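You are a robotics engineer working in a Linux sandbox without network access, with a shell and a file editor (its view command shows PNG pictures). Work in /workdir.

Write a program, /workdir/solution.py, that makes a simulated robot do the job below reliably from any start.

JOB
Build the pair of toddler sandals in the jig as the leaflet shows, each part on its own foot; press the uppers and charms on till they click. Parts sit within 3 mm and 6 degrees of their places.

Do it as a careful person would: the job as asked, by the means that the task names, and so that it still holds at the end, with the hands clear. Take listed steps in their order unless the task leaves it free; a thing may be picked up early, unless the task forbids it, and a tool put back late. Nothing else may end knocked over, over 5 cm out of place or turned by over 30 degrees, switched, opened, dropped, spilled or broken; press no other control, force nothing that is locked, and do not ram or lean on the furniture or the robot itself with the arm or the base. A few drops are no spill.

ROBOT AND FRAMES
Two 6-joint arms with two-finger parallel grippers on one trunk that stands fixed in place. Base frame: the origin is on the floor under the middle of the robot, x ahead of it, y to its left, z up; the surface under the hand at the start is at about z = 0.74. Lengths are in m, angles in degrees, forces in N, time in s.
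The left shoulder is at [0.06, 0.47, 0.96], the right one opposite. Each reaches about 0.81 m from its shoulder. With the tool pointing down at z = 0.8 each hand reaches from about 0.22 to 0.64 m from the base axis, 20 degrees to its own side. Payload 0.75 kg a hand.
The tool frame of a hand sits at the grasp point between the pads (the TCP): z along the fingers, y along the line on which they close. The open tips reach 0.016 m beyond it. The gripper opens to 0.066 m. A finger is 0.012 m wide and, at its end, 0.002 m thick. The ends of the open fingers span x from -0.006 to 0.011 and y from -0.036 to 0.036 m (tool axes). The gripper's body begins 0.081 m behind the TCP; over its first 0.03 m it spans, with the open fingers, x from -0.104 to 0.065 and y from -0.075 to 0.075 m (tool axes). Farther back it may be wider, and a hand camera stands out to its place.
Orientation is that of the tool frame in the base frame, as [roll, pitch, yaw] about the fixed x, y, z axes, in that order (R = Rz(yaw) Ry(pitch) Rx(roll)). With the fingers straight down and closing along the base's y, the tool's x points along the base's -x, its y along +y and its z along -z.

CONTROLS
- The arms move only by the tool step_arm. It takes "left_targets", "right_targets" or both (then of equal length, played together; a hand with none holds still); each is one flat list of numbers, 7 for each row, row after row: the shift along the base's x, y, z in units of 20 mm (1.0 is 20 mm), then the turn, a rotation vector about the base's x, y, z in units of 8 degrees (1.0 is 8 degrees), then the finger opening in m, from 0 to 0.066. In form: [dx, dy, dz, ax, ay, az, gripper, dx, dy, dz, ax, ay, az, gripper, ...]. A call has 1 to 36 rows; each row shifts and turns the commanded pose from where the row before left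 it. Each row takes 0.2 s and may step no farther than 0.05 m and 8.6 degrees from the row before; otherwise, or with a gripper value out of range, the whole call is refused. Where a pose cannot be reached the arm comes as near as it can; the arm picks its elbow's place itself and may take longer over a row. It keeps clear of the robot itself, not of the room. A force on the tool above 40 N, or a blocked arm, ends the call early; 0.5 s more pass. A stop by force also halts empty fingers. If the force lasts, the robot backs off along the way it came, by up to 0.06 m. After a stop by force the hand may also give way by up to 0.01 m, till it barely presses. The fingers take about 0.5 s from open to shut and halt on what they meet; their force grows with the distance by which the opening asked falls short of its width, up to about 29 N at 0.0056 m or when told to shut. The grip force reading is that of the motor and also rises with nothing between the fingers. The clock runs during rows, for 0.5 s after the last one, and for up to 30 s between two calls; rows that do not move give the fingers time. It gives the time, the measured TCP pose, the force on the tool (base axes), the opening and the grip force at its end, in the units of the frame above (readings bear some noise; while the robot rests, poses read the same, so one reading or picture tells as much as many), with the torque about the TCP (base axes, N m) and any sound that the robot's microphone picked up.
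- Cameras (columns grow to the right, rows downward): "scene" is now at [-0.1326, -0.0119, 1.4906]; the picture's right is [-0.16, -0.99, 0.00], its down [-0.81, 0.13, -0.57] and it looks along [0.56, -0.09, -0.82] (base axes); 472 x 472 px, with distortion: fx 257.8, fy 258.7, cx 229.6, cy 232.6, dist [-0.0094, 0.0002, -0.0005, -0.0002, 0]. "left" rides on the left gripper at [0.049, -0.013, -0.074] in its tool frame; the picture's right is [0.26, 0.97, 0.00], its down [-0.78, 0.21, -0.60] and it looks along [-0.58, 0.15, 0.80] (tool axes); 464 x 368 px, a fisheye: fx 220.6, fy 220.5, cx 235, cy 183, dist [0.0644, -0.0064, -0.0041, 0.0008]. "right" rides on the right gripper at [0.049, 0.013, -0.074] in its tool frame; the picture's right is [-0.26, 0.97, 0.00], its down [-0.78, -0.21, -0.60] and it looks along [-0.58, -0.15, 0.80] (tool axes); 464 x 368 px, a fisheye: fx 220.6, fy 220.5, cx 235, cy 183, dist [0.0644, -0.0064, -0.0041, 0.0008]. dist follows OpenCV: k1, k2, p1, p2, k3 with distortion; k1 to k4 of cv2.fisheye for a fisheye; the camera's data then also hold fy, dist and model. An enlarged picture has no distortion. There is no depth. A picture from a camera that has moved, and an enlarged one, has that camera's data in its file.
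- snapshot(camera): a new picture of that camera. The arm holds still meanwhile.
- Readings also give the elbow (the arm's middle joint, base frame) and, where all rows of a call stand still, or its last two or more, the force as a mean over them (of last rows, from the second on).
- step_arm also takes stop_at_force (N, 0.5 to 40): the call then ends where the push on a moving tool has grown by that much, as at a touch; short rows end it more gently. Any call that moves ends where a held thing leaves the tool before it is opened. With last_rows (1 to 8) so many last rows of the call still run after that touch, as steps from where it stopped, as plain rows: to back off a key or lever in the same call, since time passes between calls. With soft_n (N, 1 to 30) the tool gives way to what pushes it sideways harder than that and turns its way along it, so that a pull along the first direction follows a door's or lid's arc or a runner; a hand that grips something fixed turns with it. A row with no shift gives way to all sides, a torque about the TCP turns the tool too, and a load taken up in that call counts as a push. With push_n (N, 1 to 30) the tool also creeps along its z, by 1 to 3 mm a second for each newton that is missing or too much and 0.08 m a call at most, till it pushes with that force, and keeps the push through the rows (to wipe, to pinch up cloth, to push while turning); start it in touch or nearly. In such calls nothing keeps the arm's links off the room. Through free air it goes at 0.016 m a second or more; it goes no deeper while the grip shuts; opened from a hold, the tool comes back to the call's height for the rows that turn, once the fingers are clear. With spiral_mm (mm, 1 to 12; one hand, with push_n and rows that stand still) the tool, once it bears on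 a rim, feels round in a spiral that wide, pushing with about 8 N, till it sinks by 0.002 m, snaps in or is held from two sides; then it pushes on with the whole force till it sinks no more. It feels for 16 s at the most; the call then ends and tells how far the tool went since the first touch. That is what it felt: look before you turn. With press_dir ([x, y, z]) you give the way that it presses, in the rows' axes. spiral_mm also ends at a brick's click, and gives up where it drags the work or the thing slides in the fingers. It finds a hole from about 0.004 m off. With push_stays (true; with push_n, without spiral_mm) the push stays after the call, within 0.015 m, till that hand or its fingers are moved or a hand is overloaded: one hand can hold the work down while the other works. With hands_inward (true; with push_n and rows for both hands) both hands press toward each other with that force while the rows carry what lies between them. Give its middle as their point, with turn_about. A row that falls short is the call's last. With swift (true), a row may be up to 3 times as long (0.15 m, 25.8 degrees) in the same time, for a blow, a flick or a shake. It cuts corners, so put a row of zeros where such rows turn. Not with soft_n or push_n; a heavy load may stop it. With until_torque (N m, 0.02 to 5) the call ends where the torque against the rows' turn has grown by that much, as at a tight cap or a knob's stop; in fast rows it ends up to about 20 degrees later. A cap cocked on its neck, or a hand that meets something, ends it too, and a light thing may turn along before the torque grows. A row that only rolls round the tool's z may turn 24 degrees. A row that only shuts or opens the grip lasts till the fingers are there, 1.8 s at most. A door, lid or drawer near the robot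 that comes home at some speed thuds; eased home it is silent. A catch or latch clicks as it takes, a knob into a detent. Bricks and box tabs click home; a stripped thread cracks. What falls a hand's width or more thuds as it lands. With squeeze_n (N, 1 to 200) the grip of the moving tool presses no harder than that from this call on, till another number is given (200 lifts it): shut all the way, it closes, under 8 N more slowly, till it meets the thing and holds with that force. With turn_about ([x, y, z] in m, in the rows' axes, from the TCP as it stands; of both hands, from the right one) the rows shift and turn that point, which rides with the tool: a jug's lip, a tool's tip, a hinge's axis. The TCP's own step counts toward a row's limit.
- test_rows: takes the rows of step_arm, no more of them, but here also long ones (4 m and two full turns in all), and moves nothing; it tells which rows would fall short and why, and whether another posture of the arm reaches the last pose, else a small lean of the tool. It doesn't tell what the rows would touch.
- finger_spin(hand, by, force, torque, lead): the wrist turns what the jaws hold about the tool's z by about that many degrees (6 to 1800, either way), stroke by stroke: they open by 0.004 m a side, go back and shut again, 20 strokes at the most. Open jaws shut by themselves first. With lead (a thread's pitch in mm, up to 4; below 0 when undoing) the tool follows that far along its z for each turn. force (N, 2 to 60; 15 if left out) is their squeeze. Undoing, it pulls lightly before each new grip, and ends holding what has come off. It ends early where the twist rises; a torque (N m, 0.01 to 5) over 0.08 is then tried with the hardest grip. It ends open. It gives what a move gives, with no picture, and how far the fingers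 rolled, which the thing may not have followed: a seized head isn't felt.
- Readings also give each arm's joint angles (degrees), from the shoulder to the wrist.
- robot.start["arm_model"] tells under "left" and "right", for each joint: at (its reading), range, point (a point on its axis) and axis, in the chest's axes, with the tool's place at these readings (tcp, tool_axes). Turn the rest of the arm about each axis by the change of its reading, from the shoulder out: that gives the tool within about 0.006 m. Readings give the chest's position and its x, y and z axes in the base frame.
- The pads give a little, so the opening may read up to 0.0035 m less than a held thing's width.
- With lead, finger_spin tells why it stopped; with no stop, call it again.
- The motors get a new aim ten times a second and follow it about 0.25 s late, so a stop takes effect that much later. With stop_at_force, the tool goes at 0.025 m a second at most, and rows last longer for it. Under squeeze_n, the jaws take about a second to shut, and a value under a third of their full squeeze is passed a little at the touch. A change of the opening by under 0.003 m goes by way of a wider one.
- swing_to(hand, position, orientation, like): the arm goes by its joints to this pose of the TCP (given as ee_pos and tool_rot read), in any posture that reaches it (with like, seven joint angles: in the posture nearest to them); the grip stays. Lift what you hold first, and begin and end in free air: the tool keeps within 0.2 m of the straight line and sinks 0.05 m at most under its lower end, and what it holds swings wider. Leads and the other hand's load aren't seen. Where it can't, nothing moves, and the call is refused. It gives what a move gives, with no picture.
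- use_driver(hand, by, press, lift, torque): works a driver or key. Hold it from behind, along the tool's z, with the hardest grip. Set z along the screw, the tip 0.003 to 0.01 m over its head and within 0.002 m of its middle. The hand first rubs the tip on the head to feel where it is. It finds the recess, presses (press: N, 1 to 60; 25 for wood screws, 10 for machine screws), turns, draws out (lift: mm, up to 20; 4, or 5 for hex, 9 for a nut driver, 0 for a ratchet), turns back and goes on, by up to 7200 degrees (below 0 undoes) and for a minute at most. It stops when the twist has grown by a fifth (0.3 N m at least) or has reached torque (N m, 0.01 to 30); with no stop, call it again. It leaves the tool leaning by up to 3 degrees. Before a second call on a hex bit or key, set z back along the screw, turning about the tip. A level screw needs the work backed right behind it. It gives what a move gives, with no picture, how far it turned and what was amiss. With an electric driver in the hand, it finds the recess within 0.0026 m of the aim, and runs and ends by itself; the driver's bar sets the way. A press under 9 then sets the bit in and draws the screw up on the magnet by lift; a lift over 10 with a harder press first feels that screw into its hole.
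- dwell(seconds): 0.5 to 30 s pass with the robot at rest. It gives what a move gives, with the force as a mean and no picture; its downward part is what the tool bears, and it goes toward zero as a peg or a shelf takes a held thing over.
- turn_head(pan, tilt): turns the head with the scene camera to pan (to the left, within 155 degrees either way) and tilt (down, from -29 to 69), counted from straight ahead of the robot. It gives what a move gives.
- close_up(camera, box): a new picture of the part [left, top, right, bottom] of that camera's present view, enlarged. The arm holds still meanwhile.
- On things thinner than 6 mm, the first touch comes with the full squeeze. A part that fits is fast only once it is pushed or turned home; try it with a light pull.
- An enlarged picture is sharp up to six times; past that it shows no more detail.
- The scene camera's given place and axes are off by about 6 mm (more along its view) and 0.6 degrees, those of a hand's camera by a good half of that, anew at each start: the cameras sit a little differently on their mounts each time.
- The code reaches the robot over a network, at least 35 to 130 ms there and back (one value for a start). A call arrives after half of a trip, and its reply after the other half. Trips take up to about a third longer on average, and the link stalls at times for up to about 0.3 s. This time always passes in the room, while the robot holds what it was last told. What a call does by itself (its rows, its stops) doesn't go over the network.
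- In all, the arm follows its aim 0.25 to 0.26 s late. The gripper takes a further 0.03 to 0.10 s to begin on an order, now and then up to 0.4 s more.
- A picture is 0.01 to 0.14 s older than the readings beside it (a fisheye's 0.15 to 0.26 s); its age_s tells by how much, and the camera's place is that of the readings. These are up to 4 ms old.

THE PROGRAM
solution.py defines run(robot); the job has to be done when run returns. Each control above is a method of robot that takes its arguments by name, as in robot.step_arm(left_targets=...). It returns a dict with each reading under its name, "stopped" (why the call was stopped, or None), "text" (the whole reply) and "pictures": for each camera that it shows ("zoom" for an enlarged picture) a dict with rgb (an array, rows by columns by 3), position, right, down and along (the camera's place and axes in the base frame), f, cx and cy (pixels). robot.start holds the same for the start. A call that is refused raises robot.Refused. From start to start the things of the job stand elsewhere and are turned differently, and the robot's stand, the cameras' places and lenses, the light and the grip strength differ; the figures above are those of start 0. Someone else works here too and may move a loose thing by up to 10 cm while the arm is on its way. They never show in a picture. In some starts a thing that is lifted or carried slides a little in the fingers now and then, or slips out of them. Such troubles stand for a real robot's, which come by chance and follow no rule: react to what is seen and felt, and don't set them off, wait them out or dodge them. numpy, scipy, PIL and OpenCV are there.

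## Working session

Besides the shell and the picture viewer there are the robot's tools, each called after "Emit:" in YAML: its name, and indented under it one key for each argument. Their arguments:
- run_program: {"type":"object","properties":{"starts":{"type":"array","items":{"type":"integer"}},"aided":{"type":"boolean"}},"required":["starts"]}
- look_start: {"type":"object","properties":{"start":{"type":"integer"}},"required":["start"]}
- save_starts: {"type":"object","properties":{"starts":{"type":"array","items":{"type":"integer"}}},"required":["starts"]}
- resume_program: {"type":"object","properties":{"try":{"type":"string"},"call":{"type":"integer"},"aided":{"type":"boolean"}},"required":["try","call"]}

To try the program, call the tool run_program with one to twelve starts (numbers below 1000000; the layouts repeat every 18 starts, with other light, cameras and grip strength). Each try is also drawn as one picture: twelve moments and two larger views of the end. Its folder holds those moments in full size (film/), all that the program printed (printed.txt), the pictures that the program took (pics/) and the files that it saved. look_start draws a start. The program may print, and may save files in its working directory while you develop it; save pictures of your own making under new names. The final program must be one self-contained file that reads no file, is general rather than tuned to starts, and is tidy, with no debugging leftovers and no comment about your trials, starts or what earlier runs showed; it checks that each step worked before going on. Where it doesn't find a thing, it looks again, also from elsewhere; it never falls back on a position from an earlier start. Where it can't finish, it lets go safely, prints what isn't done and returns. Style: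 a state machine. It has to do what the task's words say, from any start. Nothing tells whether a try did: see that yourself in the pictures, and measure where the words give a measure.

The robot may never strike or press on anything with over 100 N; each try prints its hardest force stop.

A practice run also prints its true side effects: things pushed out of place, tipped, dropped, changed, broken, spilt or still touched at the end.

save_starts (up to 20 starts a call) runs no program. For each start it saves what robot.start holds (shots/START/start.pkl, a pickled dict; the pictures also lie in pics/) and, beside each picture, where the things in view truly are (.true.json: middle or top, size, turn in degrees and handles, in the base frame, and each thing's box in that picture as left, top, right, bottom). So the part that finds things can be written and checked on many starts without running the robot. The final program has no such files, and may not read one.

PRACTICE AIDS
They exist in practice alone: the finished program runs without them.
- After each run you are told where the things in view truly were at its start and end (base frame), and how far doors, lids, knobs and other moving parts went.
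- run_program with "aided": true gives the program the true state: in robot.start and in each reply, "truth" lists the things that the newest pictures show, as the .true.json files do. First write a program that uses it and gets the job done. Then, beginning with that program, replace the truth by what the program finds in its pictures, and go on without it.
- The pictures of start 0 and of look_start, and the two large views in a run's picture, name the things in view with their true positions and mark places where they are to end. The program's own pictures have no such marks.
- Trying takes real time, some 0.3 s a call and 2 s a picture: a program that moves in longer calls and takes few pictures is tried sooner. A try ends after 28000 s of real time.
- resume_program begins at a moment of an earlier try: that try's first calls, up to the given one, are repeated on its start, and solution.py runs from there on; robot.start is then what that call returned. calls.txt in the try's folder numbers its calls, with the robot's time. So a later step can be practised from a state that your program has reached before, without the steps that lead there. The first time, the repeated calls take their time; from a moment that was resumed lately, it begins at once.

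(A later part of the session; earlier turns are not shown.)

```bash
cd /workdir; cat src/70_arm.py; cat src/60_bench.py
```

```text
# ---------------------------------------------------------------- one arm

WIDEST = 0.066
SAG = np.array([0, 1.6, 0.64, 0.5, 0.45, 0])  # degrees by which gravity pulls each joint off its command
FRICTION = np.array([0.33, 0.42, 0.37, 0.1, 0.07, 0.15])  # degrees by which each joint trails its command
SHOULDER_FRICTION = 0.38  # what the shoulder's load adds to that
STIFFNESS = np.array([200, 270, 230, 60, 120, 25])  # N m to the radian
# what the readings don't tell: the joints' zeros, the arm's stand, the tool's seat and an error that varies with posture
DRIFT = spread(0.9, 0.9, 0.25, 0.25)
UNKNOWNS = np.r_[np.full(6, 1.2), spread(6, 3, 0.15, 0.15), spread(1, 1, 0.3, 0.3), DRIFT]


def read_pose(reply, hand):
    return pose(reply[hand + '_ee_pos'], Rotation.from_euler('xyz', reply[hand + '_tool_rot'], degrees=True).as_matrix())


class Mishap(Exception):
    """A move ended early: the hand met something or lost its load."""


class Ear:
    """Keeps count of the snaps that hold. A pop is a snap that comes undone."""

    def __init__(self):
        self.holding, self.clicked = 0, False

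    def listen(self, reply):
        for sound in re.findall('snap|click|pop', str(reply.get('heard'))):
            self.holding += -1 if sound == 'pop' else 1
            self.clicked |= sound != 'pop'
        return reply


class Arm:
    """Moves a hand to true poses. Each picture of its camera teaches it how far its readings are off."""

    def __init__(self, robot, hand, ear):
        self.robot, self.hand, self.side, self.ear = robot, hand, SIDES[hand], ear
        self.take(robot.start)
        self.opening = WIDEST
        self.command = read_pose(robot.start, hand)
        self.gain = None
        self.stated_mount = inverse(self.command) @ Picture(robot.start['pictures'][hand]).stated
        self.mount = pose((0.0485, -0.0129 * self.side, -0.074), turn('z', 90 - 14.85 * self.side) @ turn('x', -36.65))
        self.errors, self.covariance, self.looked_at = np.zeros(24), np.diag(UNKNOWNS ** 2), self.q
        self.lag = np.zeros(6)
        self.held, self.hold, self.hold_doubt, self.parked = None, None, None, False

    def take(self, reply):
        self.reply = self.ear.listen(reply)
        self.q = joints_at(self.side, read_pose(reply, self.hand))
        self.width = reply[self.hand + '_width']
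        self.force = np.array(reply[self.hand + '_wrist_force'])

    # -- where the tool truly is

    def _memory(self, q):
        return np.exp(-np.sum(((q - self.looked_at) / 35) ** 2))

    def true_at(self, q, errors=None):
        e = self.errors if errors is None else errors
        return twist(e[6:12]) @ tool_at(self.side, q + e[:6]) @ twist(e[12:18] + self._memory(q) * e[18:])

    def tool(self):
        return self.true_at(self.q)

    def joints_for(self, T):
        """The readings at which the tool is truly at T."""
        e = self.errors
        q = self.looked_at
        for _ in range(3):
            q = joints_at(self.side, inverse(twist(e[6:12])) @ T @ inverse(twist(e[12:18] + self._memory(q) * e[18:]))) - e[:6]
        return q

    def expect(self):
        """Carries the estimate over to the present posture; gives the tool's pose, its slopes and its covariance."""
        keep = np.r_[np.ones(18), np.full(6, self._memory(self.q))]
        self.errors, self.looked_at = self.errors * keep, self.q
        self.covariance = self.covariance * np.outer(keep, keep)
        self.covariance[18:, 18:] += np.diag(DRIFT ** 2) * (1.1 - keep[-1] ** 2)
        T = self.tool()
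        slopes = np.array([untwist(inverse(T) @ self.true_at(self.q, self.errors + 1e-5 * d)) / 1e-5 for d in np.eye(24)]).T
        return T, slopes, slopes @ self.covariance @ slopes.T

    def learn(self, expected, seen, covariance):
        T, slopes, before = expected
        gain = self.covariance @ slopes.T @ np.linalg.inv(before)
        self.errors = self.errors + gain @ untwist(inverse(T) @ seen)
        self.covariance = self.covariance - gain @ (before - covariance) @ gain.T
        self.errors[18:] += untwist(inverse(self.tool()) @ seen)

    # -- its camera

    def snapshot(self):
        time.sleep(0.5)  # a picture is older than the readings
        data = self.ear.listen(self.robot.snapshot(camera=self.hand))['pictures'][self.hand]
        if self.gain is None:
            self.gain = wood_gain(data['rgb'])
        picture = Picture(data, self.gain)
        picture.mount = self.mount
        self.q = joints_at(self.side, picture.stated @ inverse(self.stated_mount))
        MOVES.append(dict(hand=self.hand, late=self.q))  #LOG
        return picture

    def zoom(self, view, eye, point, half):
        """An enlarged picture of what lies within `half` of a point, taken where `view` was."""
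        side = min(half * view.sharpness(eye, point), view.size[1] / 2 - 1)
        centre = np.clip(view.where(eye, point), side, view.size - side)
        reply = self.ear.listen(self.robot.close_up(camera=self.hand, box=np.r_[centre - side, centre + side].tolist()))
        picture = Picture(reply['pictures']['zoom'], view.gain)
        picture.mount = self.mount @ inverse(view.stated) @ picture.stated
        return picture

    def fingers(self):
        return Body(fingers_mesh(self.width), np.eye(4), carried=True, mute=True)

    def calibrate(self):
        """Finds how the camera sits on the hand, from the fingers at two openings."""
        camera, doubt = self.mount, np.diag(spread(3, 3, 0.3, 0.3) ** 2)
        for opening in (WIDEST, 0.012):
            self.grip(opening)
            picture = self.snapshot()
            picture.mount = np.eye(4)
            fingers = Body(fingers_mesh(self.width), np.eye(4))
            camera, doubt = fit([picture], camera, doubt, [fingers], (16, 10, 6, 4, 2.5), spacing=3)
            print('calibrate', self.hand, self.width, fingers.support, untwist(inverse(self.mount) @ camera) * [1e3, 1e3, 1e3, 57.3, 57.3, 57.3])  #LOG
        self.mount = camera

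    # -- moving

    def swing(self, T):
        """Goes to a pose by the robot's own means, which also sets the command to a known value."""
        angles = Rotation.from_matrix(T[:3, :3]).as_euler('xyz', degrees=True)
        self.take(self.robot.swing_to(hand=self.hand, position=T[:3, 3].tolist(), orientation=angles.tolist(),
                                      like=np.insert(joints_at(self.side, T), 2, 0).tolist()))
        self.command = T

    def send(self, commands, swift=False, **options):
        """Steps the command through some poses."""
        if not np.isfinite(commands).all():
            raise Mishap('a pose is out of reach')
        rows, scale = [], 3 if swift else 1
        for T in commands:
            distance, angle = gap(self.command, T)
            n = int(max(distance / 0.048, angle / 8.3) / scale) + 1
            spin = np.degrees(Rotation.from_matrix(T[:3, :3] @ self.command[:3, :3].T).as_rotvec())
            rows += [np.r_[(T[:3, 3] - self.command[:3, 3]) / 0.02 / n, spin / 8 / n, self.opening]] * n
            self.command = T
        if swift:
            options['swift'] = True
        for first in range(0, len(rows), 36):
            self.take(self.robot.step_arm(**{self.hand + '_targets': np.ravel(rows[first:first + 36]).tolist()}, **options))
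            if self.reply['stopped']:
                self.command = tool_at(self.side, self.command_for(self.q, 0))
                raise Mishap(self.reply['stopped'])

    def command_for(self, q, way):
        """The command that brings the joints to q when they get there in the given directions."""
        pull = levers(q)
        friction = FRICTION + SHOULDER_FRICTION * np.abs(pull) * (np.arange(6) == 1)
        return q - SAG * pull + way * friction + self.lag

    def follow(self, path, swift=False):
        """Goes through some sets of joint readings, and ends on a command that lets no joint creep on."""
        ways = np.clip(np.diff([self.q, *path], axis=0) / 0.03, -1, 1)
        start = self.q  #LOG
        commands = [tool_at(self.side, self.command_for(q, way)) for q, way in zip(path, ways)]
        self.send(commands + commands[-1:] * 3 + [tool_at(self.side, self.command_for(path[-1], 0))], swift)
        MOVES.append(dict(hand=self.hand, start=start, path=np.array(path), ways=ways, end=self.q, force=self.force, lag=self.lag, t=self.reply['time']))  #LOG

    def line(self, T, step=0.012):
        """Takes the tool straight to a pose, slowing down at the end."""
        start = self.tool()
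        distance, angle = gap(start, T)
        n = int(max(distance / step, angle / 6)) + 2
        shares = np.linspace(0, 1, n + 1)[1:]
        self.follow([self.joints_for(blend(start, T, s)) for s in (shares + np.sin(shares * np.pi / 2)) / 2])

    def miss(self, T, height_counts=0.5):
        """How far the tool is off a pose; a degree counts as a millimetre."""
        tool = self.tool()
        return np.linalg.norm(np.r_[(T - tool)[:3, 3] * (1, 1, height_counts), gap(T, tool)[1] * MM])

    def settle(self, T, tolerance, height_counts=0.5):
        """Goes to a pose in free air, and corrects what the joints' friction leaves of the way."""
        self.line(T)
        misses = [self.miss(T) / MM]  #LOG
        for slack in (1, 1.3, 1.6, 2):
            if self.miss(T, height_counts) < slack * tolerance:
                break
            self.lag = np.clip(self.lag + 0.4 * (self.joints_for(T) - self.q), -0.25, 0.25)
            self.line(T)
            misses.append(self.miss(T) / MM)  #LOG
        print('      settle', np.array(misses))  #LOG

    def over(self, T):
        """How far the tool is above a pose."""
        return (self.tool() - T)[2, 3]

    def lower(self, T, stride):
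        """Goes down to a pose a stride at a time, and ends early where the tool doesn't follow."""
        start = self.over(T)
        for height in np.linspace(start, 0, int(max(start, 0) / stride) + 2)[1:]:
            self.line(above(T, height), step=0.004)
            if self.over(T) > height + 0.003:
                break

    def rise(self, height):
        self.line(above(self.tool(), height), step=0.015)

    def bearing(self, q, force, way=None):
        """The command at which the tool bears straight down with about this force on what it touches at the readings q."""
        torque = np.degrees(jacobian(self.side, q)[2]) * -force
        way = np.clip(torque, -1, 1) if way is None else way
        return tool_at(self.side, self.command_for(q, way) + np.degrees(torque / STIFFNESS))

    def press(self, force):
        T = self.bearing(self.q, force)
        self.send([blend(self.command, T, 0.5), T, T])

    def rub(self, poses, force, until=None):
        """Draws the tool through some poses, bearing on what it touches, at most till a test holds."""
        path = [self.q] + [self.joints_for(T) for T in poses]
        commands = [self.bearing(q, force, np.clip((q - before) / 0.03, -1, 1)) for before, q in zip(path, path[1:])]
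        stretch = 6 if until else len(commands)
        for first in range(0, len(commands), stretch):
            self.send(commands[first:first + stretch])
            if until and until():
                break

    def wiggle(self, centre, radius, force, until=None):
        """Feels round a pose, at the tool's present height, in a spiral out and in again."""
        t = np.linspace(0, 1, 36)
        spiral = radius * np.sin(np.pi * t) * np.array([np.cos(7 * np.pi * t), np.sin(7 * np.pi * t), 0 * t])
        self.rub([shifted(centre, shift + UP * self.over(centre)) for shift in spiral.T], force, until)

    def grip(self, opening):
        self.opening = float(np.clip(opening, 0, WIDEST))
        self.send([self.command])


# ---------------------------------------------------------------- the bench and what lies on it

# the leaflet's steps in their order, and its charms: the foot and the upper that each one goes on
STEPS = ('outsole', 'midsole', 'ball cushion', 'heel cushion', 'footbed', 'toe cap', 'heel cup', 'strap')
CHARM_PLACES = {'clover': ('L', 'toe cap'), 'star': ('L', 'strap'), 'flower': ('R', 'toe cap'), 'heart': ('R', 'strap')}
SEARCH_ORDER = (('grey', ('jig',)), ('navy', ('toe cap', 'heel cup')), ('orange', ('strap',)), ('teal', ('footbed',)),
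                ('cyan', UPPERS), ('brown', ('outsole',)), ('white', ('midsole',)), ('yellow', ('ball cushion', 'star')),
                ('purple', ('heel cushion',)), ('green', ('clover',)), ('pink', ('flower',)), ('red', ('heart',)))
CONFUSABLE = ({'teal', 'cyan'}, {'brown', 'orange'}, {'orange', 'red'}, {'red', 'pink'})


class Part:
    """A thing of the job. T is its pose in the room, or None while that is not known."""

    def __init__(self, kind, foot):
        self.kind, self.foot = kind, foot
        self.shape = (kind, foot if foot in feet_of(kind) else 'L')
        self.mesh = mesh_for(*self.shape)
        self.name = kind if kind == 'jig' else {'L': 'left ', 'R': 'right '}[foot] + kind
        self.colours = {KINDS[kind][0], 'cyan'} if kind in UPPERS else {KINDS[kind][0]}
        self.small = self.mesh.radius < SMALL
        self.T, self.state, self.support = None, 'loose', 0.0
        self.examined = False  # a hand's camera has told its foot and its lie
        self.fallen = False  # it may lie in any way and on anything
        self.askew = False  # it doesn't lie level
        self.last_seen = None
        self.tries = self.misses = self.faults = 0
        self.shunned = []  # the holds in which it wouldn't stay or go home

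    def middle(self):
        return apply(self.T, self.mesh.middle)

    def doubt(self, in_focus):
        """How far a new picture may correct its pose."""
        if self.kind == 'jig':
            return None
        yaw = np.degrees(1 / (self.mesh.radius / MM))
        if self.state == 'placed':
            return flat_doubt(self.T, 1.5, 2 * yaw, 1.5, yaw) if in_focus else flat_doubt(self.T, 0.4, 0.4 * yaw)
        if in_focus:
            return flat_doubt(self.T, 3, 3 * yaw, 3, 2 * yaw) if self.askew else flat_doubt(self.T, 3, 3 * yaw)
        return flat_doubt(self.T, 1, yaw)


class Bench:
    """The table as the scene camera shows it."""

    def __init__(self, robot):
        self.robot = robot
        self.jig = Part('jig', 'L')
        self.parts = [Part(kind, foot) for kind in STEPS for foot in 'LR']
        self.parts += [Part(kind, foot) for kind, (foot, _) in CHARM_PLACES.items()]
        self.table = self.leaflet = None

    def part(self, kind, foot):
        return next(p for p in self.parts if (p.kind, p.foot) == (kind, foot))

    def known(self):
        return [p for p in [self.jig] + self.parts if p.T is not None and p.state != 'held']

    def fastened(self):
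        return [p for p in self.parts if p.state == 'placed' and p.kind in CLICKING]

    def screens(self, point, reach, without=None):
        """Bodies for the known things round a point, to tell what they hide."""
        return [Body(p.mesh, p.T, mute=True) for p in self.known()
                if p is not without and np.linalg.norm(p.middle() - point) < p.mesh.radius + reach]

    def furniture(self):
        """Outlines and heights of the robot's own stand and of the leaflet."""
        blocks = [(np.array([(-0.1, -1), (0.18, -1), (0.18, 1), (-0.1, 1)]), 0.83)]
        blocks += [(oval((SHOULDER[0], SHOULDER[1] * side), 0.11), 1.05) for side in SIDES.values()]
        if self.leaflet is not None:
            a, b = self.leaflet
            along = (a - b) / np.linalg.norm(a - b)
            back = np.array([along[1], -along[0]])
            a, b = a + 0.012 * along - 0.008 * back, b - 0.012 * along - 0.008 * back
            blocks.append((np.array([a, b, b + 0.17 * back, a + 0.17 * back]), TABLE + 0.33))
        return blocks

    def seat(self, part):
        """Where a part belongs, given where the things that bear it are."""
        if part.kind in CHARMS:
            upper = self.part(CHARM_PLACES[part.kind][1], part.foot)
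            return upper.T @ pose(UP * S[upper.kind + ' stud'][2] * MM)
        mirror = np.array([1 if part.foot == 'L' else -1, 1, 1]) * MM
        if part.kind == 'outsole':
            _, _, thick, foot_x, foot_y, _ = S['jig']
            return self.jig.T @ pose(mirror * (-foot_x, foot_y, thick))
        xy = {'ball cushion': S['ball hole'], 'heel cushion': S['heel hole'], 'toe cap': S['toe cap stud'],
              'strap': S['strap stud'], 'heel cup': pegs()[2].mean(0)}.get(part.kind, (0, 0))
        sole = 'footbed' if part.kind in UPPERS else 'outsole' if part.kind == 'midsole' else 'midsole'
        return self.part(sole, part.foot).T @ pose(mirror * (*xy[:2], 0 if part.kind in CUSHIONS else THICK))

    def seats(self, part):
        """All poses at which a part may be let go over its seat. A cushion falls the rest of the way into its hole."""
        fall = 5.4 * MM if part.kind in CUSHIONS else 0
        return np.array([self.seat(part) @ flat(0, 0, fall, yaw) for yaw in range(0, 360, KINDS[part.kind][1])])

    def seat_near(self, part, T):
        return min((self.seat(part) @ flat(0, 0, 0, yaw) for yaw in range(0, 360, KINDS[part.kind][1])), key=lambda seat: gap(seat, T)[1])

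    def overview(self, pan, tilt):
        """Turns the head and finds the table and the leaflet."""
        self.robot.turn_head(pan=pan, tilt=tilt)
        self.view = Picture(self.robot.snapshot(camera='scene')['pictures']['scene'])
        self.eye, self.view.mount = self.view.stated, np.eye(4)
        self.table, self.leaflet = find_furniture(self.view, self.eye)

    def zoom(self, point, half):
        """An enlarged picture of what lies within `half` of a point."""
        side = half * self.view.sharpness(self.eye, point)
        centre = np.clip(self.view.where(self.eye, point), side, self.view.size - side)
        reply = self.robot.close_up(camera='scene', box=np.r_[centre - side, centre + side].tolist())
        picture = Picture(reply['pictures']['zoom'], self.view.gain)
        picture.mount = inverse(self.view.stated) @ picture.stated
        return picture

    def on_table(self, picture, eye):
        """The pixels that show the table's top or what lies on it, without the leaflet."""
        pixels = np.mgrid[:picture.size[1], :picture.size[0]][::-1].transpose(1, 2, 0)
        xy = picture.ground(eye, pixels[::4, ::4], TABLE + 0.005)[..., :2]
        inside = depth_inside(self.table, xy) > 0.008
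        if self.leaflet is not None:
            inside &= depth_inside(np.r_[self.leaflet, self.leaflet[::-1] * 2 - (eye @ picture.mount)[:2, 3]], xy) < -0.015
        return cv2.resize(inside.astype(np.uint8), tuple(picture.size), interpolation=cv2.INTER_NEAREST) > 0

    def tiles(self, which=slice(None)):
        """Enlarged pictures that cover the table, each with the spot in its middle."""
        along = np.linspace(self.table[:, 1].min() + 0.17, self.table[:, 1].max() - 0.17, 4)
        spots = [np.array([self.table[:, 0].mean() - 0.06, y, TABLE]) for y in along[which]]
        return [(self.zoom(spot, 0.26), spot) for spot in spots]

    def refresh(self, tiles):
        """Searches for the loose parts that are missing or no longer where they were."""
        for part in self.known():
            if part.state == 'loose' and part is not self.jig:
                tile, _ = min(tiles, key=lambda tile: abs(tile[1][1] - part.middle()[1]))
                body = Body(part.mesh, part.T, part.doubt(True))
                fit([tile], self.eye, None, [body, *self.screens(body.middle(), 0.1, part)], (5, 3, 2.5), spacing=3)
                print('      refresh', part.name, round(body.support, 2), body.seen, np.round((body.T - part.T)[:2, 3] / MM, 1))  #LOG
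                if body.support < 0.5:
                    part.T = None
        self.search([p for p in self.parts if p.T is None], tiles)

    def traces(self, picture, eye, part):
        """Points at which a picture shows a colour of a part where nothing known has it; the largest patches first."""
        mask = np.zeros(picture.size[::-1], bool)
        for colour in part.colours:
            alike = {colour}.union(*(pair for pair in CONFUSABLE if colour in pair))
            bodies = [Body(p.mesh, p.T) for p in self.known() if p.colours & alike]
            mask |= (picture.colour_map(COLOUR[colour]) > 0.5) & ~outline_mask(picture, eye, bodies, 4)
        mask = cv2.morphologyEx((mask & self.on_table(picture, eye)).astype(np.uint8), cv2.MORPH_OPEN, np.ones((3, 3), np.uint8))
        scale = part.mesh.radius * picture.sharpness(eye, picture.ground(eye, picture.centre, TABLE))
        return [picture.ground(eye, pixel, TABLE + part.mesh.middle[2]) for pixel in blobs(mask, 0.05 * scale ** 2)[:2]]

    def search(self, wanted, tiles):
        """Looks for some parts that lie upright on the table; gives the pictures in which it found them."""
        for part in wanted:
            part.T, part.examined, part.askew = None, False, False
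        bodies = [Body(p.mesh, p.T, mute=True) for p in self.known()]
        free = [self.on_table(tile, self.eye) & ~outline_mask(tile, self.eye, bodies, 2) for tile, _ in tiles]
        sightings, pictures = [], []
        for colour, kinds in SEARCH_ORDER:
            parts = [p for p in wanted if p.kind in kinds]
            shapes = list(dict.fromkeys(p.shape for p in parts))
            for (tile, spot), unexplained in zip(tiles, free):
                mask = tile.colour_map(COLOUR[colour]) > 0.5
                for _ in range(6):
                    if sum(any(seen[s].score > 0.75 for s in shapes if s in seen) for seen in sightings) >= len(parts):
                        break
                    radius = min(p.mesh.radius for p in parts)
                    scale = radius * tile.sharpness(self.eye, spot)
                    found = blobs(mask & unexplained, 0.12 * scale ** 2)
                    if not found:
                        break
                    mask &= cv2.circle(np.ones(mask.shape, np.uint8), tuple(map(int, found[0])), int(scale / 2), 0, -1) > 0
                    point = tile.ground(self.eye, found[0], TABLE + parts[0].mesh.middle[2])
                    picture = self.zoom(point, max(0.15, 1.5 * radius))
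                    matches = self.matches(picture, shapes, point, 0.01 + 0.7 * radius, bodies)
                    if matches:
                        best = max(matches.values(), key=lambda body: body.score)
                        bodies.append(Body(best.mesh, best.T, mute=True))
                        sightings.append(matches)
                        pictures.append(picture)
                        for (other, _), pixels in zip(tiles, free):
                            pixels &= ~outline_mask(other, self.eye, [best], 3)
        scores = np.array([[seen[p.shape].score if p.shape in seen else 0 for seen in sightings] for p in wanted], ndmin=2)
        for i, j in zip(*linear_sum_assignment(scores, maximize=True)):
            if scores[i, j] > 0.75 * wanted[i].fallen:
                wanted[i].T = sightings[j][wanted[i].shape].T
        self.sightings = sightings  #LOG
        return pictures

    def matches(self, picture, shapes, point, span, bodies):
        """Those of some shapes that fit the picture near a point, other than where something known lies."""
        near = [b for b in bodies if np.linalg.norm(b.middle() - point) < b.mesh.radius + 2 * span + 0.06]
        found = {shape: identify(picture, self.eye, *shape, point, span, near) for shape in shapes}
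        return {shape: body for shape, body in found.items() if body and body.score > 0.5
                and all(np.linalg.norm(body.middle() - b.middle()) > 0.4 * min(b.mesh.radius, body.mesh.radius) for b in near)}

    def calibrate(self, pictures, reaches):
        """Sets the scene camera so that the parts, whose sizes are known, all lie on the table."""
        parts = self.known()
        poses = [flat(*p.T[:2, 3], TABLE, yaw_of(p.T)) for p in parts]
        bodies = [Body(p.mesh, T, flat_doubt(T, 20, 3)) for p, T in zip(parts, poses)]
        self.eye, _ = fit(pictures, self.eye, spread(4, 6, 0.6, 0.6), bodies, reaches, spacing=6)
        for part, body in zip(parts, bodies):
            part.T = body.T
        self.table, self.leaflet = find_furniture(self.view, self.eye)
        return bodies

    def survey(self, pan, tilt):
        """Finds the table, the jig and the parts with the head turned one way; tells whether the jig is in view."""
        self.overview(pan, tilt)
        if self.table is None:
            return False
        pictures = self.search([self.jig], self.tiles(slice(1, 3))) or self.search([self.jig], self.tiles())
        if self.jig.T is None:
            return False
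        self.calibrate(pictures, (12, 8, 5, 3, 2.5))
        pictures = self.search(self.parts, self.tiles())
        self.calibrate(pictures[::2], (4, 3, 2.5, 2.5))
        return True
```

```bash
cd /workdir; cat src/80_plan.py; cat dev/t_rim2.py dev/order.py
```

```text
# ---------------------------------------------------------------- room for the hand

def box_points(x, y, z, spacing):
    """Points (m) on the faces of a box given in mm."""
    grid = np.stack(np.meshgrid(*[np.linspace(a, b, int((b - a) / spacing) + 2) for a, b in (x, y, z)], indexing='ij'), -1)
    outer = np.ones(grid.shape[:3], bool)
    outer[1:-1, 1:-1, 1:-1] = False
    return grid[outer] * MM


# the gripper's rail, camera, bracket and wrist in the tool's axes
HAND_BODY = np.concatenate([box_points((-24, 22), (-75, 75), (-111, -80), 10), box_points((20, 66), (-32, 32), (-100, -60), 10),
                            box_points((-104, -24), (-30, 30), (-150, -106), 10), box_points((-35, 35), (-35, 35), (-235, -111), 20)])


def finger_points():
    """Points on the edges of one shut finger, closest at its tip."""
    sections = finger_sections(0)[0]
    back = np.r_[0:14:1.5, 14:40:2.5, 40:97:5]
    rings = np.array([[np.interp(back, sections[0, 0, 2] - sections[:, 0, 2], sections[:, k, i]) for i in range(3)] for k in range(4)])
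    return np.concatenate([subdivide(corners, 6) for corners in rings.transpose(2, 0, 1)]) * MM


FINGER = finger_points()


def fingers_at(opening):
    one = FINGER + (0, opening / 2, 0)
    return np.r_[one, one * (1, -1, 1)]


class Terrain:
    """The height of everything round the table, in cells of a millimetre, also grown by some margins."""

    CORNER, CELLS = np.array([-0.1, -1.0]), (1200, 2000)
    MARGINS = (1, 2, 3, 5)

    def __init__(self, bench, without=None):
        height = np.full(self.CELLS, TABLE, np.float32)
        for part in bench.known():
            if part is not without:
                points = apply(part.T, part.mesh.cloud(0.7 * MM)[0])
                np.maximum.at(height, self.cells(points), points[:, 2])
        for outline, top in bench.furniture():
            cv2.fillConvexPoly(height, np.array(self.cells(outline)[::-1], np.int32).T.copy(), top)
        self.height = {r: cv2.dilate(height, cv2.getStructuringElement(cv2.MORPH_ELLIPSE, (2 * r + 1,) * 2)) for r in self.MARGINS}
        self.height[12] = cv2.dilate(height, np.ones((21, 21), np.uint8))

    def cells(self, points):
        index = np.clip(((points[..., :2] - self.CORNER) / MM).astype(int), 0, np.subtract(self.CELLS, 1))
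        return index[..., 0], index[..., 1]

    def under(self, points, margin=1):
        return self.height[margin][self.cells(points)]

    def headroom(self, points, margin):
        return (points[..., 2] - self.under(points, margin)).min(-1)

    def finger_room(self, tool, opening):
        """The margin (mm) that the fingers keep at a pose and on their way straight down to it."""
        points = apply(tool, fingers_at(opening))
        return max([0] + [r for r in self.MARGINS if self.headroom(points, r) > 0.3 * MM])

    def body_room(self, side, tool):
        """How far the gripper's body and the forearm stay above things."""
        q = joints_at(side, tool)
        elbow = SHOULDER * (1, side, 1) + UPPER_ARM * (turn('z', -side * q[0]) @ turn('y', q[1] + CRANK))[:, 2]
        axis = np.linspace(tool[:3, 3] - HAND * tool[:3, 2], elbow, 12)[:-3]
        forearm = (axis[:, None] + ring(oval((0, 0), 0.04, n=8), -0.035)).reshape(-1, 3)
        return self.headroom(np.r_[apply(tool, HAND_BODY), forearm], 12)


# ---------------------------------------------------------------- grasps

LEANS = (-30, -15, 0, 12, 22, 30, 36, 42)  # of the tool about its closing line; above zero the camera gets overhead
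LOWEST = np.array([-168, -90, 27, -150, 14, -170])
HIGHEST = np.array([168, 67, 150, 150, 118, 170])


def pinch(middle, angle, lean, tip):
    """The tool's pose with its fingertips either side of a point, closing in some direction, their ends at a height."""
    R = turn('z', angle - 90) @ turn('y', 180 + lean)
    points = FINGER @ R.T
    points = points[points[:, 2] < points[:, 2].min() + 0.004]
    touch = points.mean(0) - R[:, 1] * (points.mean(0) @ R[:, 1])
    return pose((middle[0] - touch[0], middle[1] - touch[1], tip - points[:, 2].min()), R)


class Grasp:
    """The tool's pose in a part's axes, and the part's width between the fingers."""

    def __init__(self, T, width, cost=0.0):
        self.T, self.width, self.cost = T, width, cost

    def fouls(self, mesh):
        """Tells whether the fingers would meet the part anywhere but near their tips."""
        x, y, z = (apply(inverse(self.T), mesh.cloud(1.5 * MM)[0]) / MM).T
        sections = np.reshape(S['finger'], (-1, 5))[::-1]
        back, front, inner, outer = (np.interp(z, sections[:, 0], column) for column in sections.T[1:])
        out = np.abs(y) - self.width / MM / 2
        return ((z < 16.5) & (x > back - 1) & (x < front + 1) & (out > inner + 0.8 - np.clip(4 - z, 0, 15) / 10) & (out < outer + 6)).any()


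def span(points, through, angle, low, high):
    """The middle and the width of what two fingertips meet of some points along a line, between two heights."""
    R = turn('z', angle)[:2, :2]
    along, aside = ((points[:, :2] - through) @ R).T
    along = along[(np.abs(aside) < 0.005) & (points[:, 2] > low) & (points[:, 2] < high)]
    if not len(along):
        return through, 0.0
    return through + R[:, 0] * (along.max() + along.min()) / 2, along.max() - along.min()


def grip_lines(kind):
    """Lines along which the fingers may close: a point (mm), a direction, the tips' height (mm) and a cost."""
    if kind in SOLES:  # a sole tends to slide in the grip towards its waist
        return [(-2, -27, 2, 1.5, 0), (-2, -23, 2, 1.5, 0.5), (-2, -19, 2, 1.5, 1.5), (-2, -37, 2, 1.5, 1.5), (-2, -58, 0, 1.5, 4)]
    if kind in CUSHIONS:  # near its long axis an oval tends to turn in the grip
        return [(0, 0, angle, 3.8, 0.6 * abs(np.sin(np.radians(angle)))) for angle in range(0, 180, 15)]
    if kind in UPPERS:
        return [{'toe cap': (0, -3.6, 3, 2, 0), 'heel cup': (0, -2, 0, 6, 0), 'strap': (0, 0, -4, 2, 0)}[kind]]
    # a charm lies stillest between the fingers where it is narrowest
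    mesh = mesh_for(kind, 'L')
    middle = mesh.middle[:2] * (kind == 'heart')
    angles = np.arange(0, 180, 6)
    widths = np.array([span(mesh.cloud(0.7 * MM)[0], middle, angle, 0, 1)[1] for angle in angles])
    return [(*(middle / MM), angle, 1.5, 1.5 * (width - widths.min()) / MM) for angle, width in zip(angles, widths)]


@lru_cache(maxsize=None)
def grasps_for(kind, foot):
    """An upper may also be taken with one finger higher than the other, which gives the arm more reach."""
    mesh, mirror = mesh_for(kind, foot), 1 if foot == 'L' else -1
    grasps, leans = [], (22, 28, 34) if kind in CUSHIONS else LEANS
    for roll in (0, -9, 9) if kind in UPPERS else (0,):
        rolled = pose(R=turn('y', roll))
        points = apply(rolled, mesh.cloud(0.7 * MM)[0])
        for x, y, angle, tip, cost in grip_lines(kind):
            tip = (tip + 0.5 * abs(roll)) * MM
            middle, width = span(points, np.array([x * mirror, y]) * MM, angle * mirror, tip, tip + 6 * MM)
            grasps += [Grasp(inverse(rolled) @ pinch(middle, angle * mirror + about, lean, tip), width,
                             cost + 0.8 * abs(roll) + ((lean - 26) / 22) ** 2) for about in (0, 180) for lean in leans]
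    return [grasp for grasp in grasps if grasp.width < WIDEST - 0.004 and not grasp.fouls(mesh)]


def strain(side, tools):
    """The cost of the arm's posture at some poses and just above them; infinite where it can't get there."""
    cost = 0
    for rise in (0, 0.06):
        raised = tools.copy()
        raised[..., 2, 3] += rise
        q = joints_at(side, raised)
        room = np.minimum(q - LOWEST, HIGHEST - q)
        cost = cost + np.where((room > 0).all(-1), (np.clip(1 - room / (15, 15, 25, 60, 20, 15), 0, 1) ** 2).sum(-1), np.inf)
    return cost


class Leg:
    """One carrying of a part: by which arm, in which grasp, with which openings and to where."""

    def __init__(self, arm, grasp, wide, ajar, goal, final):
        self.arm, self.grasp, self.wide, self.ajar, self.goal, self.final = arm, grasp, wide, ajar, goal, final
        self.failures = 0

    def upright(self):
        return tilt_of(self.goal) < 1


def clearance_cost(terrain, side, tool, width, slack):
    """The cost of a tight fit of the hand at a pose, and the best opening there."""
    body = terrain.body_room(side, tool)
    if not body > 0.006:
        return np.inf, 0
    options = [(min(terrain.finger_room(tool, opening), (opening - width) / 2 / MM + slack), opening)
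               for opening in np.minimum(width + np.array([5, 7, 10]) * MM, WIDEST)]
    room, opening = max(options)
    return (np.inf if room < 1 else 10 / room ** 2) + max(0, 1 - body / 0.025) * 2, opening


def resting_places(bench, terrain, part):
    """Poses on free table at which a part can be set down on its way."""
    grid = np.mgrid[0.25:0.62:0.015, -0.54:0.55:0.015].reshape(2, -1).T
    hull = cv2.convexHull(np.float32(part.mesh.vertices[:, :2]))[:, 0]
    outline = ring(cv2.approxPolyDP(hull, 0.001, True)[:, 0], 0) - part.mesh.middle * (1, 1, 0)
    outline = np.concatenate([subdivide(outline, 3) * k for k in (1, 0.6, 0.2)]) + UP * (TABLE + 0.001)
    places = []
    for yaw in np.arange(0, KINDS[part.kind][1], 20 if part.mesh.radius > 0.03 else 45):
        R = turn('z', yaw)
        points = outline @ R.T + ring(grid, 0)[:, None]
        free = grid[(terrain.headroom(points, 12) > 0) & (depth_inside(bench.table, points[..., :2]).min(1) > 0.02)]
        _, first = np.unique(np.round(free / np.where(np.abs(free[:, 1:]) < 0.25, 0.04, 0.1)), axis=0, return_index=True)
        places += [lying(part.mesh, xy, R) for xy in free[first]]
    return np.array(places).reshape(-1, 4, 4)


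class Route:
    """The cheapest way to bring a part to one of some poses, with rests on the table where one grasp won't do.

    Holds are pairs of an arm and a grasp. Room for the hand is checked only where a cheap route needs it."""

    REST = 6

    def __init__(self, bench, arms, part, held=None):
        """`held` is the hold in which the part is already, if it is in a hand."""
        self.bench, self.part = bench, part
        self.holds = [(arm, grasp) for arm in arms for grasp in grasps_for(*part.shape)] + [held] * bool(held)
        self.terrain = Terrain(bench, without=part)
        self.places = np.concatenate([[part.T], bench.seats(part)])
        self.ends = len(self.places)
        self.cost, self.openings, self.screened = self.price(self.places), {}, set()
        for shunned_arm, shunned_grasp in part.shunned:
            self.cost[[arm is shunned_arm and gap(grasp.T, shunned_grasp.T)[1] < 20 for arm, grasp in self.holds], 1:] += 9
        if held:
            self.cost[:-1, 0], self.cost[-1, 0] = np.inf, 0
            self.openings[len(self.holds) - 1, 0] = WIDEST

    def price(self, places):
        tools = np.array([grasp.T for _, grasp in self.holds])[:, None]
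        sides = np.array([arm.side for arm, _ in self.holds])
        cost = np.zeros((len(tools), len(places)), np.float32)
        for chunk in np.array_split(np.arange(len(tools)), 1 + cost.size // 50000):
            for side in np.unique(sides[chunk]):
                rows = chunk[sides[chunk] == side]
                cost[rows] = strain(side, places @ tools[rows])
        return cost + np.float32([[grasp.cost / 2 + 0.5] for _, grasp in self.holds])

    def check(self, hold, place):
        arm, grasp = self.holds[hold]
        if hold not in self.screened and place >= self.ends:
            self.screened.add(hold)
            points = apply(grasp.T, HAND_BODY[::7]) @ self.places[self.ends:, :3, :3].transpose(0, 2, 1) + self.places[self.ends:, None, :3, 3]
            self.cost[hold, self.ends:][self.terrain.headroom(points, 12) < 0.006] = np.inf
        extra, self.openings[hold, place] = clearance_cost(self.terrain, arm.side, self.places[place] @ grasp.T, grasp.width,
                                                           2 if 0 < place < self.ends else 0)
        self.cost[hold, place] += extra - 0.5

    def cheapest(self, most_rests):
        """The cost of the best route as far as it is known, and its steps as pairs of a hold and a place."""
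        cost, ends = self.cost, self.ends
        to_go, onward = [cost[:, 1:ends].min(1)], []
        for _ in range(most_rests):
            onward.append(cost[:, ends:] + to_go[-1][:, None])
            to_go.append((cost[:, ends:] + onward[-1].min(0)).min(1) + self.REST)
        totals = np.array(to_go) + cost[:, 0]
        rests, hold = np.unravel_index(totals.argmin(), totals.shape)
        steps = [(hold, 0)]
        for ahead in onward[:rests][::-1]:
            place = (cost[hold, ends:] + ahead.min(0)).argmin()
            steps += [(hold, ends + place), (ahead[:, place].argmin(), ends + place)]
            hold = steps[-1][0]
        return totals.min(), steps + [(hold, 1 + cost[hold, 1:ends].argmin())]

    def settle(self, most_rests):
        for attempt in range(400):
            total, steps = self.cheapest(most_rests)
            if not np.isfinite(total):
                break
            for step in steps:
                if step not in self.openings:
                    self.check(*step)
            checked = sum(self.cost[step] for step in steps) + self.REST * (len(steps) // 2 - 1)
            if checked < total + 0.02 * attempt + 0.01:
                return checked, steps
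        return np.inf, None

    def first_leg(self):
        for step in zip(*np.nonzero(np.isfinite(self.cost))):
            if step[1] == 0 and step not in self.openings:
                self.check(*step)
        best = self.settle(0)
        if best[0] > self.REST + 2:
            rests = resting_places(self.bench, self.terrain, self.part)
            self.places, self.cost = np.concatenate([self.places, rests]), np.c_[self.cost, self.price(rests)]
            for most_rests in (1, 2) if len(rests) else ():
                if best[0] > self.REST * most_rests + 2:
                    best = min(best, self.settle(most_rests), key=lambda route: route[0])
        total, steps = best
        if steps is None:
            return None
        (hold, _), (_, place) = steps[:2]
        leg = Leg(*self.holds[hold], self.openings[steps[0]], self.openings[steps[1]], self.places[place], place < self.ends)
        leg.total, leg.route = total, [(self.holds[h][0].hand, round(np.degrees(np.arcsin(self.holds[h][1].T[2, 0]))), round(float(self.cost[h, p]), 1), np.round(self.places[p][:2, 3], 2).tolist(), round(self.holds[h][1].width / MM)) for h, p in steps]  #LOG
        return leg


def plan_righting(bench, arms, part):
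    """A leg that lays a fallen part on free table, turned as near upright as the hand can lean."""
    terrain, mesh = Terrain(bench, without=part), part.mesh
    points = apply(part.T, mesh.cloud(0.7 * MM)[0])
    low, tall = points[:, 2].min(), np.ptp(points[:, 2])
    options = []
    for angle, tip in product(range(0, 360, 10), {low + max(1.5 * MM, share * tall - 4 * MM) for share in (0.25, 0.5)}):
        middle, width = span(points, part.middle()[:2], angle, tip, tip + 8 * MM)
        for lean, then in product((-42, -30, -15, 0, 15, 30, 42), repeat=2):
            swung = turn('z', angle - 90) @ turn('y', then - lean) @ turn('z', 90 - angle)
            tilt = tilt_of(swung @ part.T[:3, :3])
            if 0 < width < WIDEST - 0.004 and tilt < max(tilt_of(part.T) - 45, 20):
                cost = tilt / 10 + (abs(lean) + abs(then)) / 60 + width / 0.01 + abs(tip + 4 * MM - low - tall / 2) / 0.01
                options.append((cost, pinch(middle, angle, lean, tip), width, swung))
    spots = np.unique(np.round(resting_places(bench, terrain, part)[:, :2] @ np.r_[mesh.middle, 1], 3), axis=0)
    for _, tool, width, swung in sorted(options, key=lambda option: option[0]) if len(spots) else ():
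        grasp = Grasp(inverse(part.T) @ tool, width)
        for arm in arms:
            if np.isfinite(strain(arm.side, tool)) and not grasp.fouls(mesh):
                cost, wide = clearance_cost(terrain, arm.side, tool, width, 0)
                leg = np.isfinite(cost) and lay_down(terrain, arm, part, grasp, wide, swung, spots)
                if leg:
                    return leg
    return None


def lay_down(terrain, arm, part, grasp, wide, swung, spots):
    """The leg that ends with a part swung round on one of some spots, where the hand could also take it up as before."""
    goals, befores = (np.array([lying(part.mesh, xy, turn('z', yaw) @ R) for xy in spots for yaw in range(0, 360, 30)])
                      for R in (swung @ part.T[:3, :3], part.T[:3, :3]))
    goals[:, 2, 3] += max(0, TABLE + MM - apply(goals[0] @ grasp.T, fingers_at(grasp.width))[:, 2].min())
    cost = strain(arm.side, goals @ grasp.T) + np.minimum(strain(arm.side, befores @ grasp.T), 5)
    for k in np.argsort(cost)[:min(40, np.isfinite(cost).sum())]:
        extra, ajar = clearance_cost(terrain, arm.side, goals[k] @ grasp.T, grasp.width, 0)
        if extra < 2.5:
            leg = Leg(arm, grasp, wide, ajar, goals[k], False)
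            leg.route = ['righting', arm.hand, round(tilt_of(part.T)), round(tilt_of(goals[k])), goals[k][:2, 3], cost[k], grasp.width]  #LOG
            return leg
    return None


# ---------------------------------------------------------------- touches

TOUCHING = 0.01  # the opening at which the fingertips touch a thing


def plan_touch(bench, arms, spots, pulls=lambda arm: [np.zeros(3)], best_lean=26):
    """An arm, a pose of its fingertips on one of some spots, and one of the pulls that it may make from there.

    `spots` are pairs of a point and a cost; `pulls` gives them for an arm, and the one that leads most to it is best."""
    terrain, options = Terrain(bench), []
    poses = [(pinch(spot, angle, lean, spot[2]), cost + ((lean - best_lean) / 30) ** 2)
             for spot, cost in spots for angle in range(0, 360, 20) for lean in LEANS]
    tools, costs = map(np.array, zip(*poses))
    for arm in arms:
        inward = (SHOULDER * (1, arm.side, 1) - spots[0][0]) * (1, 1, 0)
        for pull in pulls(arm):
            cost = costs + strain(arm.side, tools) + strain(arm.side, pose(pull) @ tools) - 40 * pull @ inward / np.linalg.norm(inward)
            options += [(c, arm, tool, pull) for c, tool in zip(cost, tools) if np.isfinite(c)]
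    for _, arm, tool, pull in sorted(options, key=lambda option: option[0]):
        if (terrain.headroom(apply(tool, fingers_at(TOUCHING)), 3) > -MM
                and all(terrain.body_room(arm.side, shifted(tool, share * pull)) > 0.008 for share in (0, 0.3, 0.6, 1))):
            return arm, tool, pull
    return None


def plan_drag(bench, arms, part):
    """A touch that draws a flat part over free table towards an arm."""
    others = Terrain(bench, without=part)
    outline = apply(part.T, part.mesh.cloud(8 * MM)[0]) * (1, 1, 0) + UP * (TABLE + MM)

    def pulls(arm):
        inward = (SHOULDER * (1, arm.side, 1) - part.middle()) * (1, 1, 0)
        for veer, length in product(range(-60, 61, 20), (0.04, 0.07, 0.1)):
            pull = turn('z', veer) @ inward * length / np.linalg.norm(inward)
            swept = np.concatenate([outline + share * pull for share in (0.3, 0.6, 1)])
            if others.headroom(swept, 12) > 0 and depth_inside(bench.table, swept[:, :2]).min() > 0.01:
                yield pull

    along = (6, 62, -10, -30, -72) if part.kind in SOLES else (0,)
    return plan_touch(bench, arms, [(apply(part.T, np.array([0, y, THICK]) * MM), abs(y) / 60) for y in along], pulls)
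exec(open('/workdir/dev/lk.py').read())
import os
runs=[os.path.basename(r) for p in sys.argv[1:] for r in sorted(glob.glob(f'/workdir/runs/{p}*'))]
for run,k,D,B,kind,foot,st in items(runs,CUSHIONS):
    if not D['truth'] or st!='placed': continue
    t=true_for(D,kind,foot,apply(B.T,B.mesh.middle)); p=D['pictures'][-1]
    ms=[q for q in D['parts'] if q[0]=='midsole' and q[1]==foot][0]; m=1 if foot=='L' else -1; H=S[kind.replace('cushion','hole')]
    seat=ms[5]@pose(np.array([m*H[0],H[1],0])*MM); r=[]
    for d in (-5,0.1,0.3,0.5,0.8):
        rgb=colours_round(p,D['eye'],seat,oval((0,0),*(H[2:]+d),n=48))[0]
        ch=(rgb[:,1]-rgb[:,2])*(1 if kind[0]=='b' else -1)/rgb.max(1)
        hue=cv2.cvtColor(rgb[None],cv2.COLOR_RGB2HSV)[0]
        r.append((likeness(hue,COLOUR[KINDS[kind][0]]).mean(),((ch>(0.5 if kind[0]=='b' else 0.15))&(rgb.max(1)>0.12)).mean()))
    print(run,k,kind[:4],t['tilt'],np.array(r).T.round(2).tolist())
def ORDER(p,s):
    if not hasattr(s,'first'):
        b=s.bench; far=b.part('footbed','L').T[0,3]>0.68
        s.first='L' if far else 'R'
    return (p.foot!=s.first,(STEPS+tuple(CHARMS)).index(p.kind))
_choose=DevJob.choose
def _c(s):
    if hasattr(s,'first') and all(p.state=='placed' for p in s.bench.parts if p.foot==s.first): s.dump(); return s.finish
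    return _choose(s)
DevJob.choose=_c
```

```bash
cd /workdir; python3 dev/t_rim2.py 020 021 022 023 024 2>&1 | tail -70; ls runs | tail -30
```

```text
020_start2 38 ball 0 [[1.0, 0.0, 0.0, 0.0, 0.0], [1.0, 0.0, 0.0, 0.0, 0.0]]
020_start2 43 ball 0 [[1.0, 0.0, 0.0, 0.0, 0.0], [1.0, 0.0, 0.0, 0.0, 0.0]]
020_start2 48 heel 0 [[0.79, 0.0, 0.0, 0.0, 0.0], [1.0, 0.0, 0.0, 0.0, 0.0]]
020_start2 68 heel 0 [[0.78, 0.0, 0.0, 0.0, 0.0], [1.0, 0.0, 0.0, 0.0, 0.0]]
020_start4 38 ball 0 [[1.0, 0.0, 0.0, 0.0, 0.0], [1.0, 0.0, 0.0, 0.0, 0.0]]
020_start4 44 ball 0 [[1.0, 0.0, 0.0, 0.0, 0.0], [1.0, 0.0, 0.0, 0.0, 0.0]]
020_start4 49 heel 0 [[1.0, 0.0, 0.0, 0.0, 0.0], [1.0, 0.0, 0.0, 0.0, 0.0]]
020_start4 54 heel 0 [[1.0, 0.0, 0.0, 0.0, 0.0], [1.0, 0.0, 0.0, 0.0, 0.0]]
020_start5 33 ball 0 [[1.0, 0.04, 0.0, 0.0, 0.0], [1.0, 0.0, 0.0, 0.0, 0.0]]
020_start5 38 ball 0 [[1.0, 0.01, 0.0, 0.0, 0.0], [1.0, 0.0, 0.0, 0.0, 0.0]]
020_start5 43 heel 0 [[1.0, 0.0, 0.0, 0.0, 0.0], [1.0, 0.0, 0.0, 0.0, 0.0]]
020_start5 48 heel 0 [[1.0, 0.0, 0.0, 0.0, 0.0], [1.0, 0.0, 0.0, 0.0, 0.0]]
020_start7 34 ball 0 [[1.0, 0.01, 0.0, 0.0, 0.0], [1.0, 0.0, 0.0, 0.0, 0.0]]
020_start7 39 ball 0 [[1.0, 0.03, 0.0, 0.0, 0.0], [1.0, 0.02, 0.0, 0.0, 0.0]]
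020_start7 47 heel 0 [[1.0, 0.0, 0.0, 0.0, 0.0], [1.0, 0.0, 0.0, 0.0, 0.0]]
020_start7 52 heel 0 [[1.0, 0.0, 0.0, 0.0, 0.0], [1.0, 0.0, 0.0, 0.0, 0.0]]
024_start10 36 ball 0 [[1.0, 0.01, 0.0, 0.0, 0.0], [1.0, 0.0, 0.0, 0.0, 0.0]]
024_start10 41 ball 0 [[1.0, 0.0, 0.0, 0.0, 0.0], [1.0, 0.0, 0.0, 0.0, 0.0]]
024_start10 49 heel 0 [[0.44, 0.0, 0.0, 0.0, 0.0], [1.0, 0.0, 0.0, 0.0, 0.0]]
024_start10 55 heel 0 [[0.96, 0.0, 0.0, 0.0, 0.0], [1.0, 0.0, 0.0, 0.0, 0.0]]
024_start11 101 ball 0 [[1.0, 0.0, 0.0, 0.0, 0.0], [1.0, 0.0, 0.0, 0.0, 0.0]]
024_start11 107 ball 0 [[1.0, 0.0, 0.0, 0.0, 0.0], [1.0, 0.0, 0.0, 0.0, 0.0]]
024_start11 112 heel 0 [[1.0, 0.12, 0.0, 0.0, 0.0], [1.0, 0.15, 0.0, 0.0, 0.0]]
024_start11 117 heel 0 [[1.0, 0.0, 0.0, 0.0, 0.0], [1.0, 0.0, 0.0, 0.0, 0.0]]
024_start8 40 ball 0 [[1.0, 0.03, 0.0, 0.0, 0.0], [1.0, 0.0, 0.0, 0.0, 0.0]]
024_start8 46 ball 0 [[1.0, 0.0, 0.0, 0.0, 0.0], [1.0, 0.0, 0.0, 0.0, 0.0]]
024_start8 51 heel 0 [[1.0, 0.0, 0.0, 0.0, 0.0], [1.0, 0.0, 0.0, 0.0, 0.0]]
024_start8 57 heel 0 [[1.0, 0.0, 0.0, 0.0, 0.0], [1.0, 0.0, 0.0, 0.0, 0.0]]
024_start9 38 ball 0 [[1.0, 0.0, 0.0, 0.0, 0.0], [1.0, 0.0, 0.0, 0.0, 0.0]]
024_start9 44 ball 0 [[1.0, 0.0, 0.0, 0.0, 0.0], [1.0, 0.0, 0.0, 0.0, 0.0]]
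024_start9 49 heel 0 [[0.73, 0.0, 0.0, 0.0, 0.0], [1.0, 0.0, 0.0, 0.0, 0.0]]
024_start9 54 heel 0 [[0.95, 0.0, 0.0, 0.0, 0.0], [1.0, 0.0, 0.0, 0.0, 0.0]]
012_start1
012_start2
012_start3
013_start0
013_start2
013_start3
013_start9
014_start0
014_start1
014_start3
014_start6
015_start0
015_start1
015_start3
015_start6
016_start6
017_start6
018_start3
019_start3
020_start2
020_start4
020_start5
020_start7
021_start3
022_start3
023_start3
024_start10
024_start11
024_start8
024_start9
```

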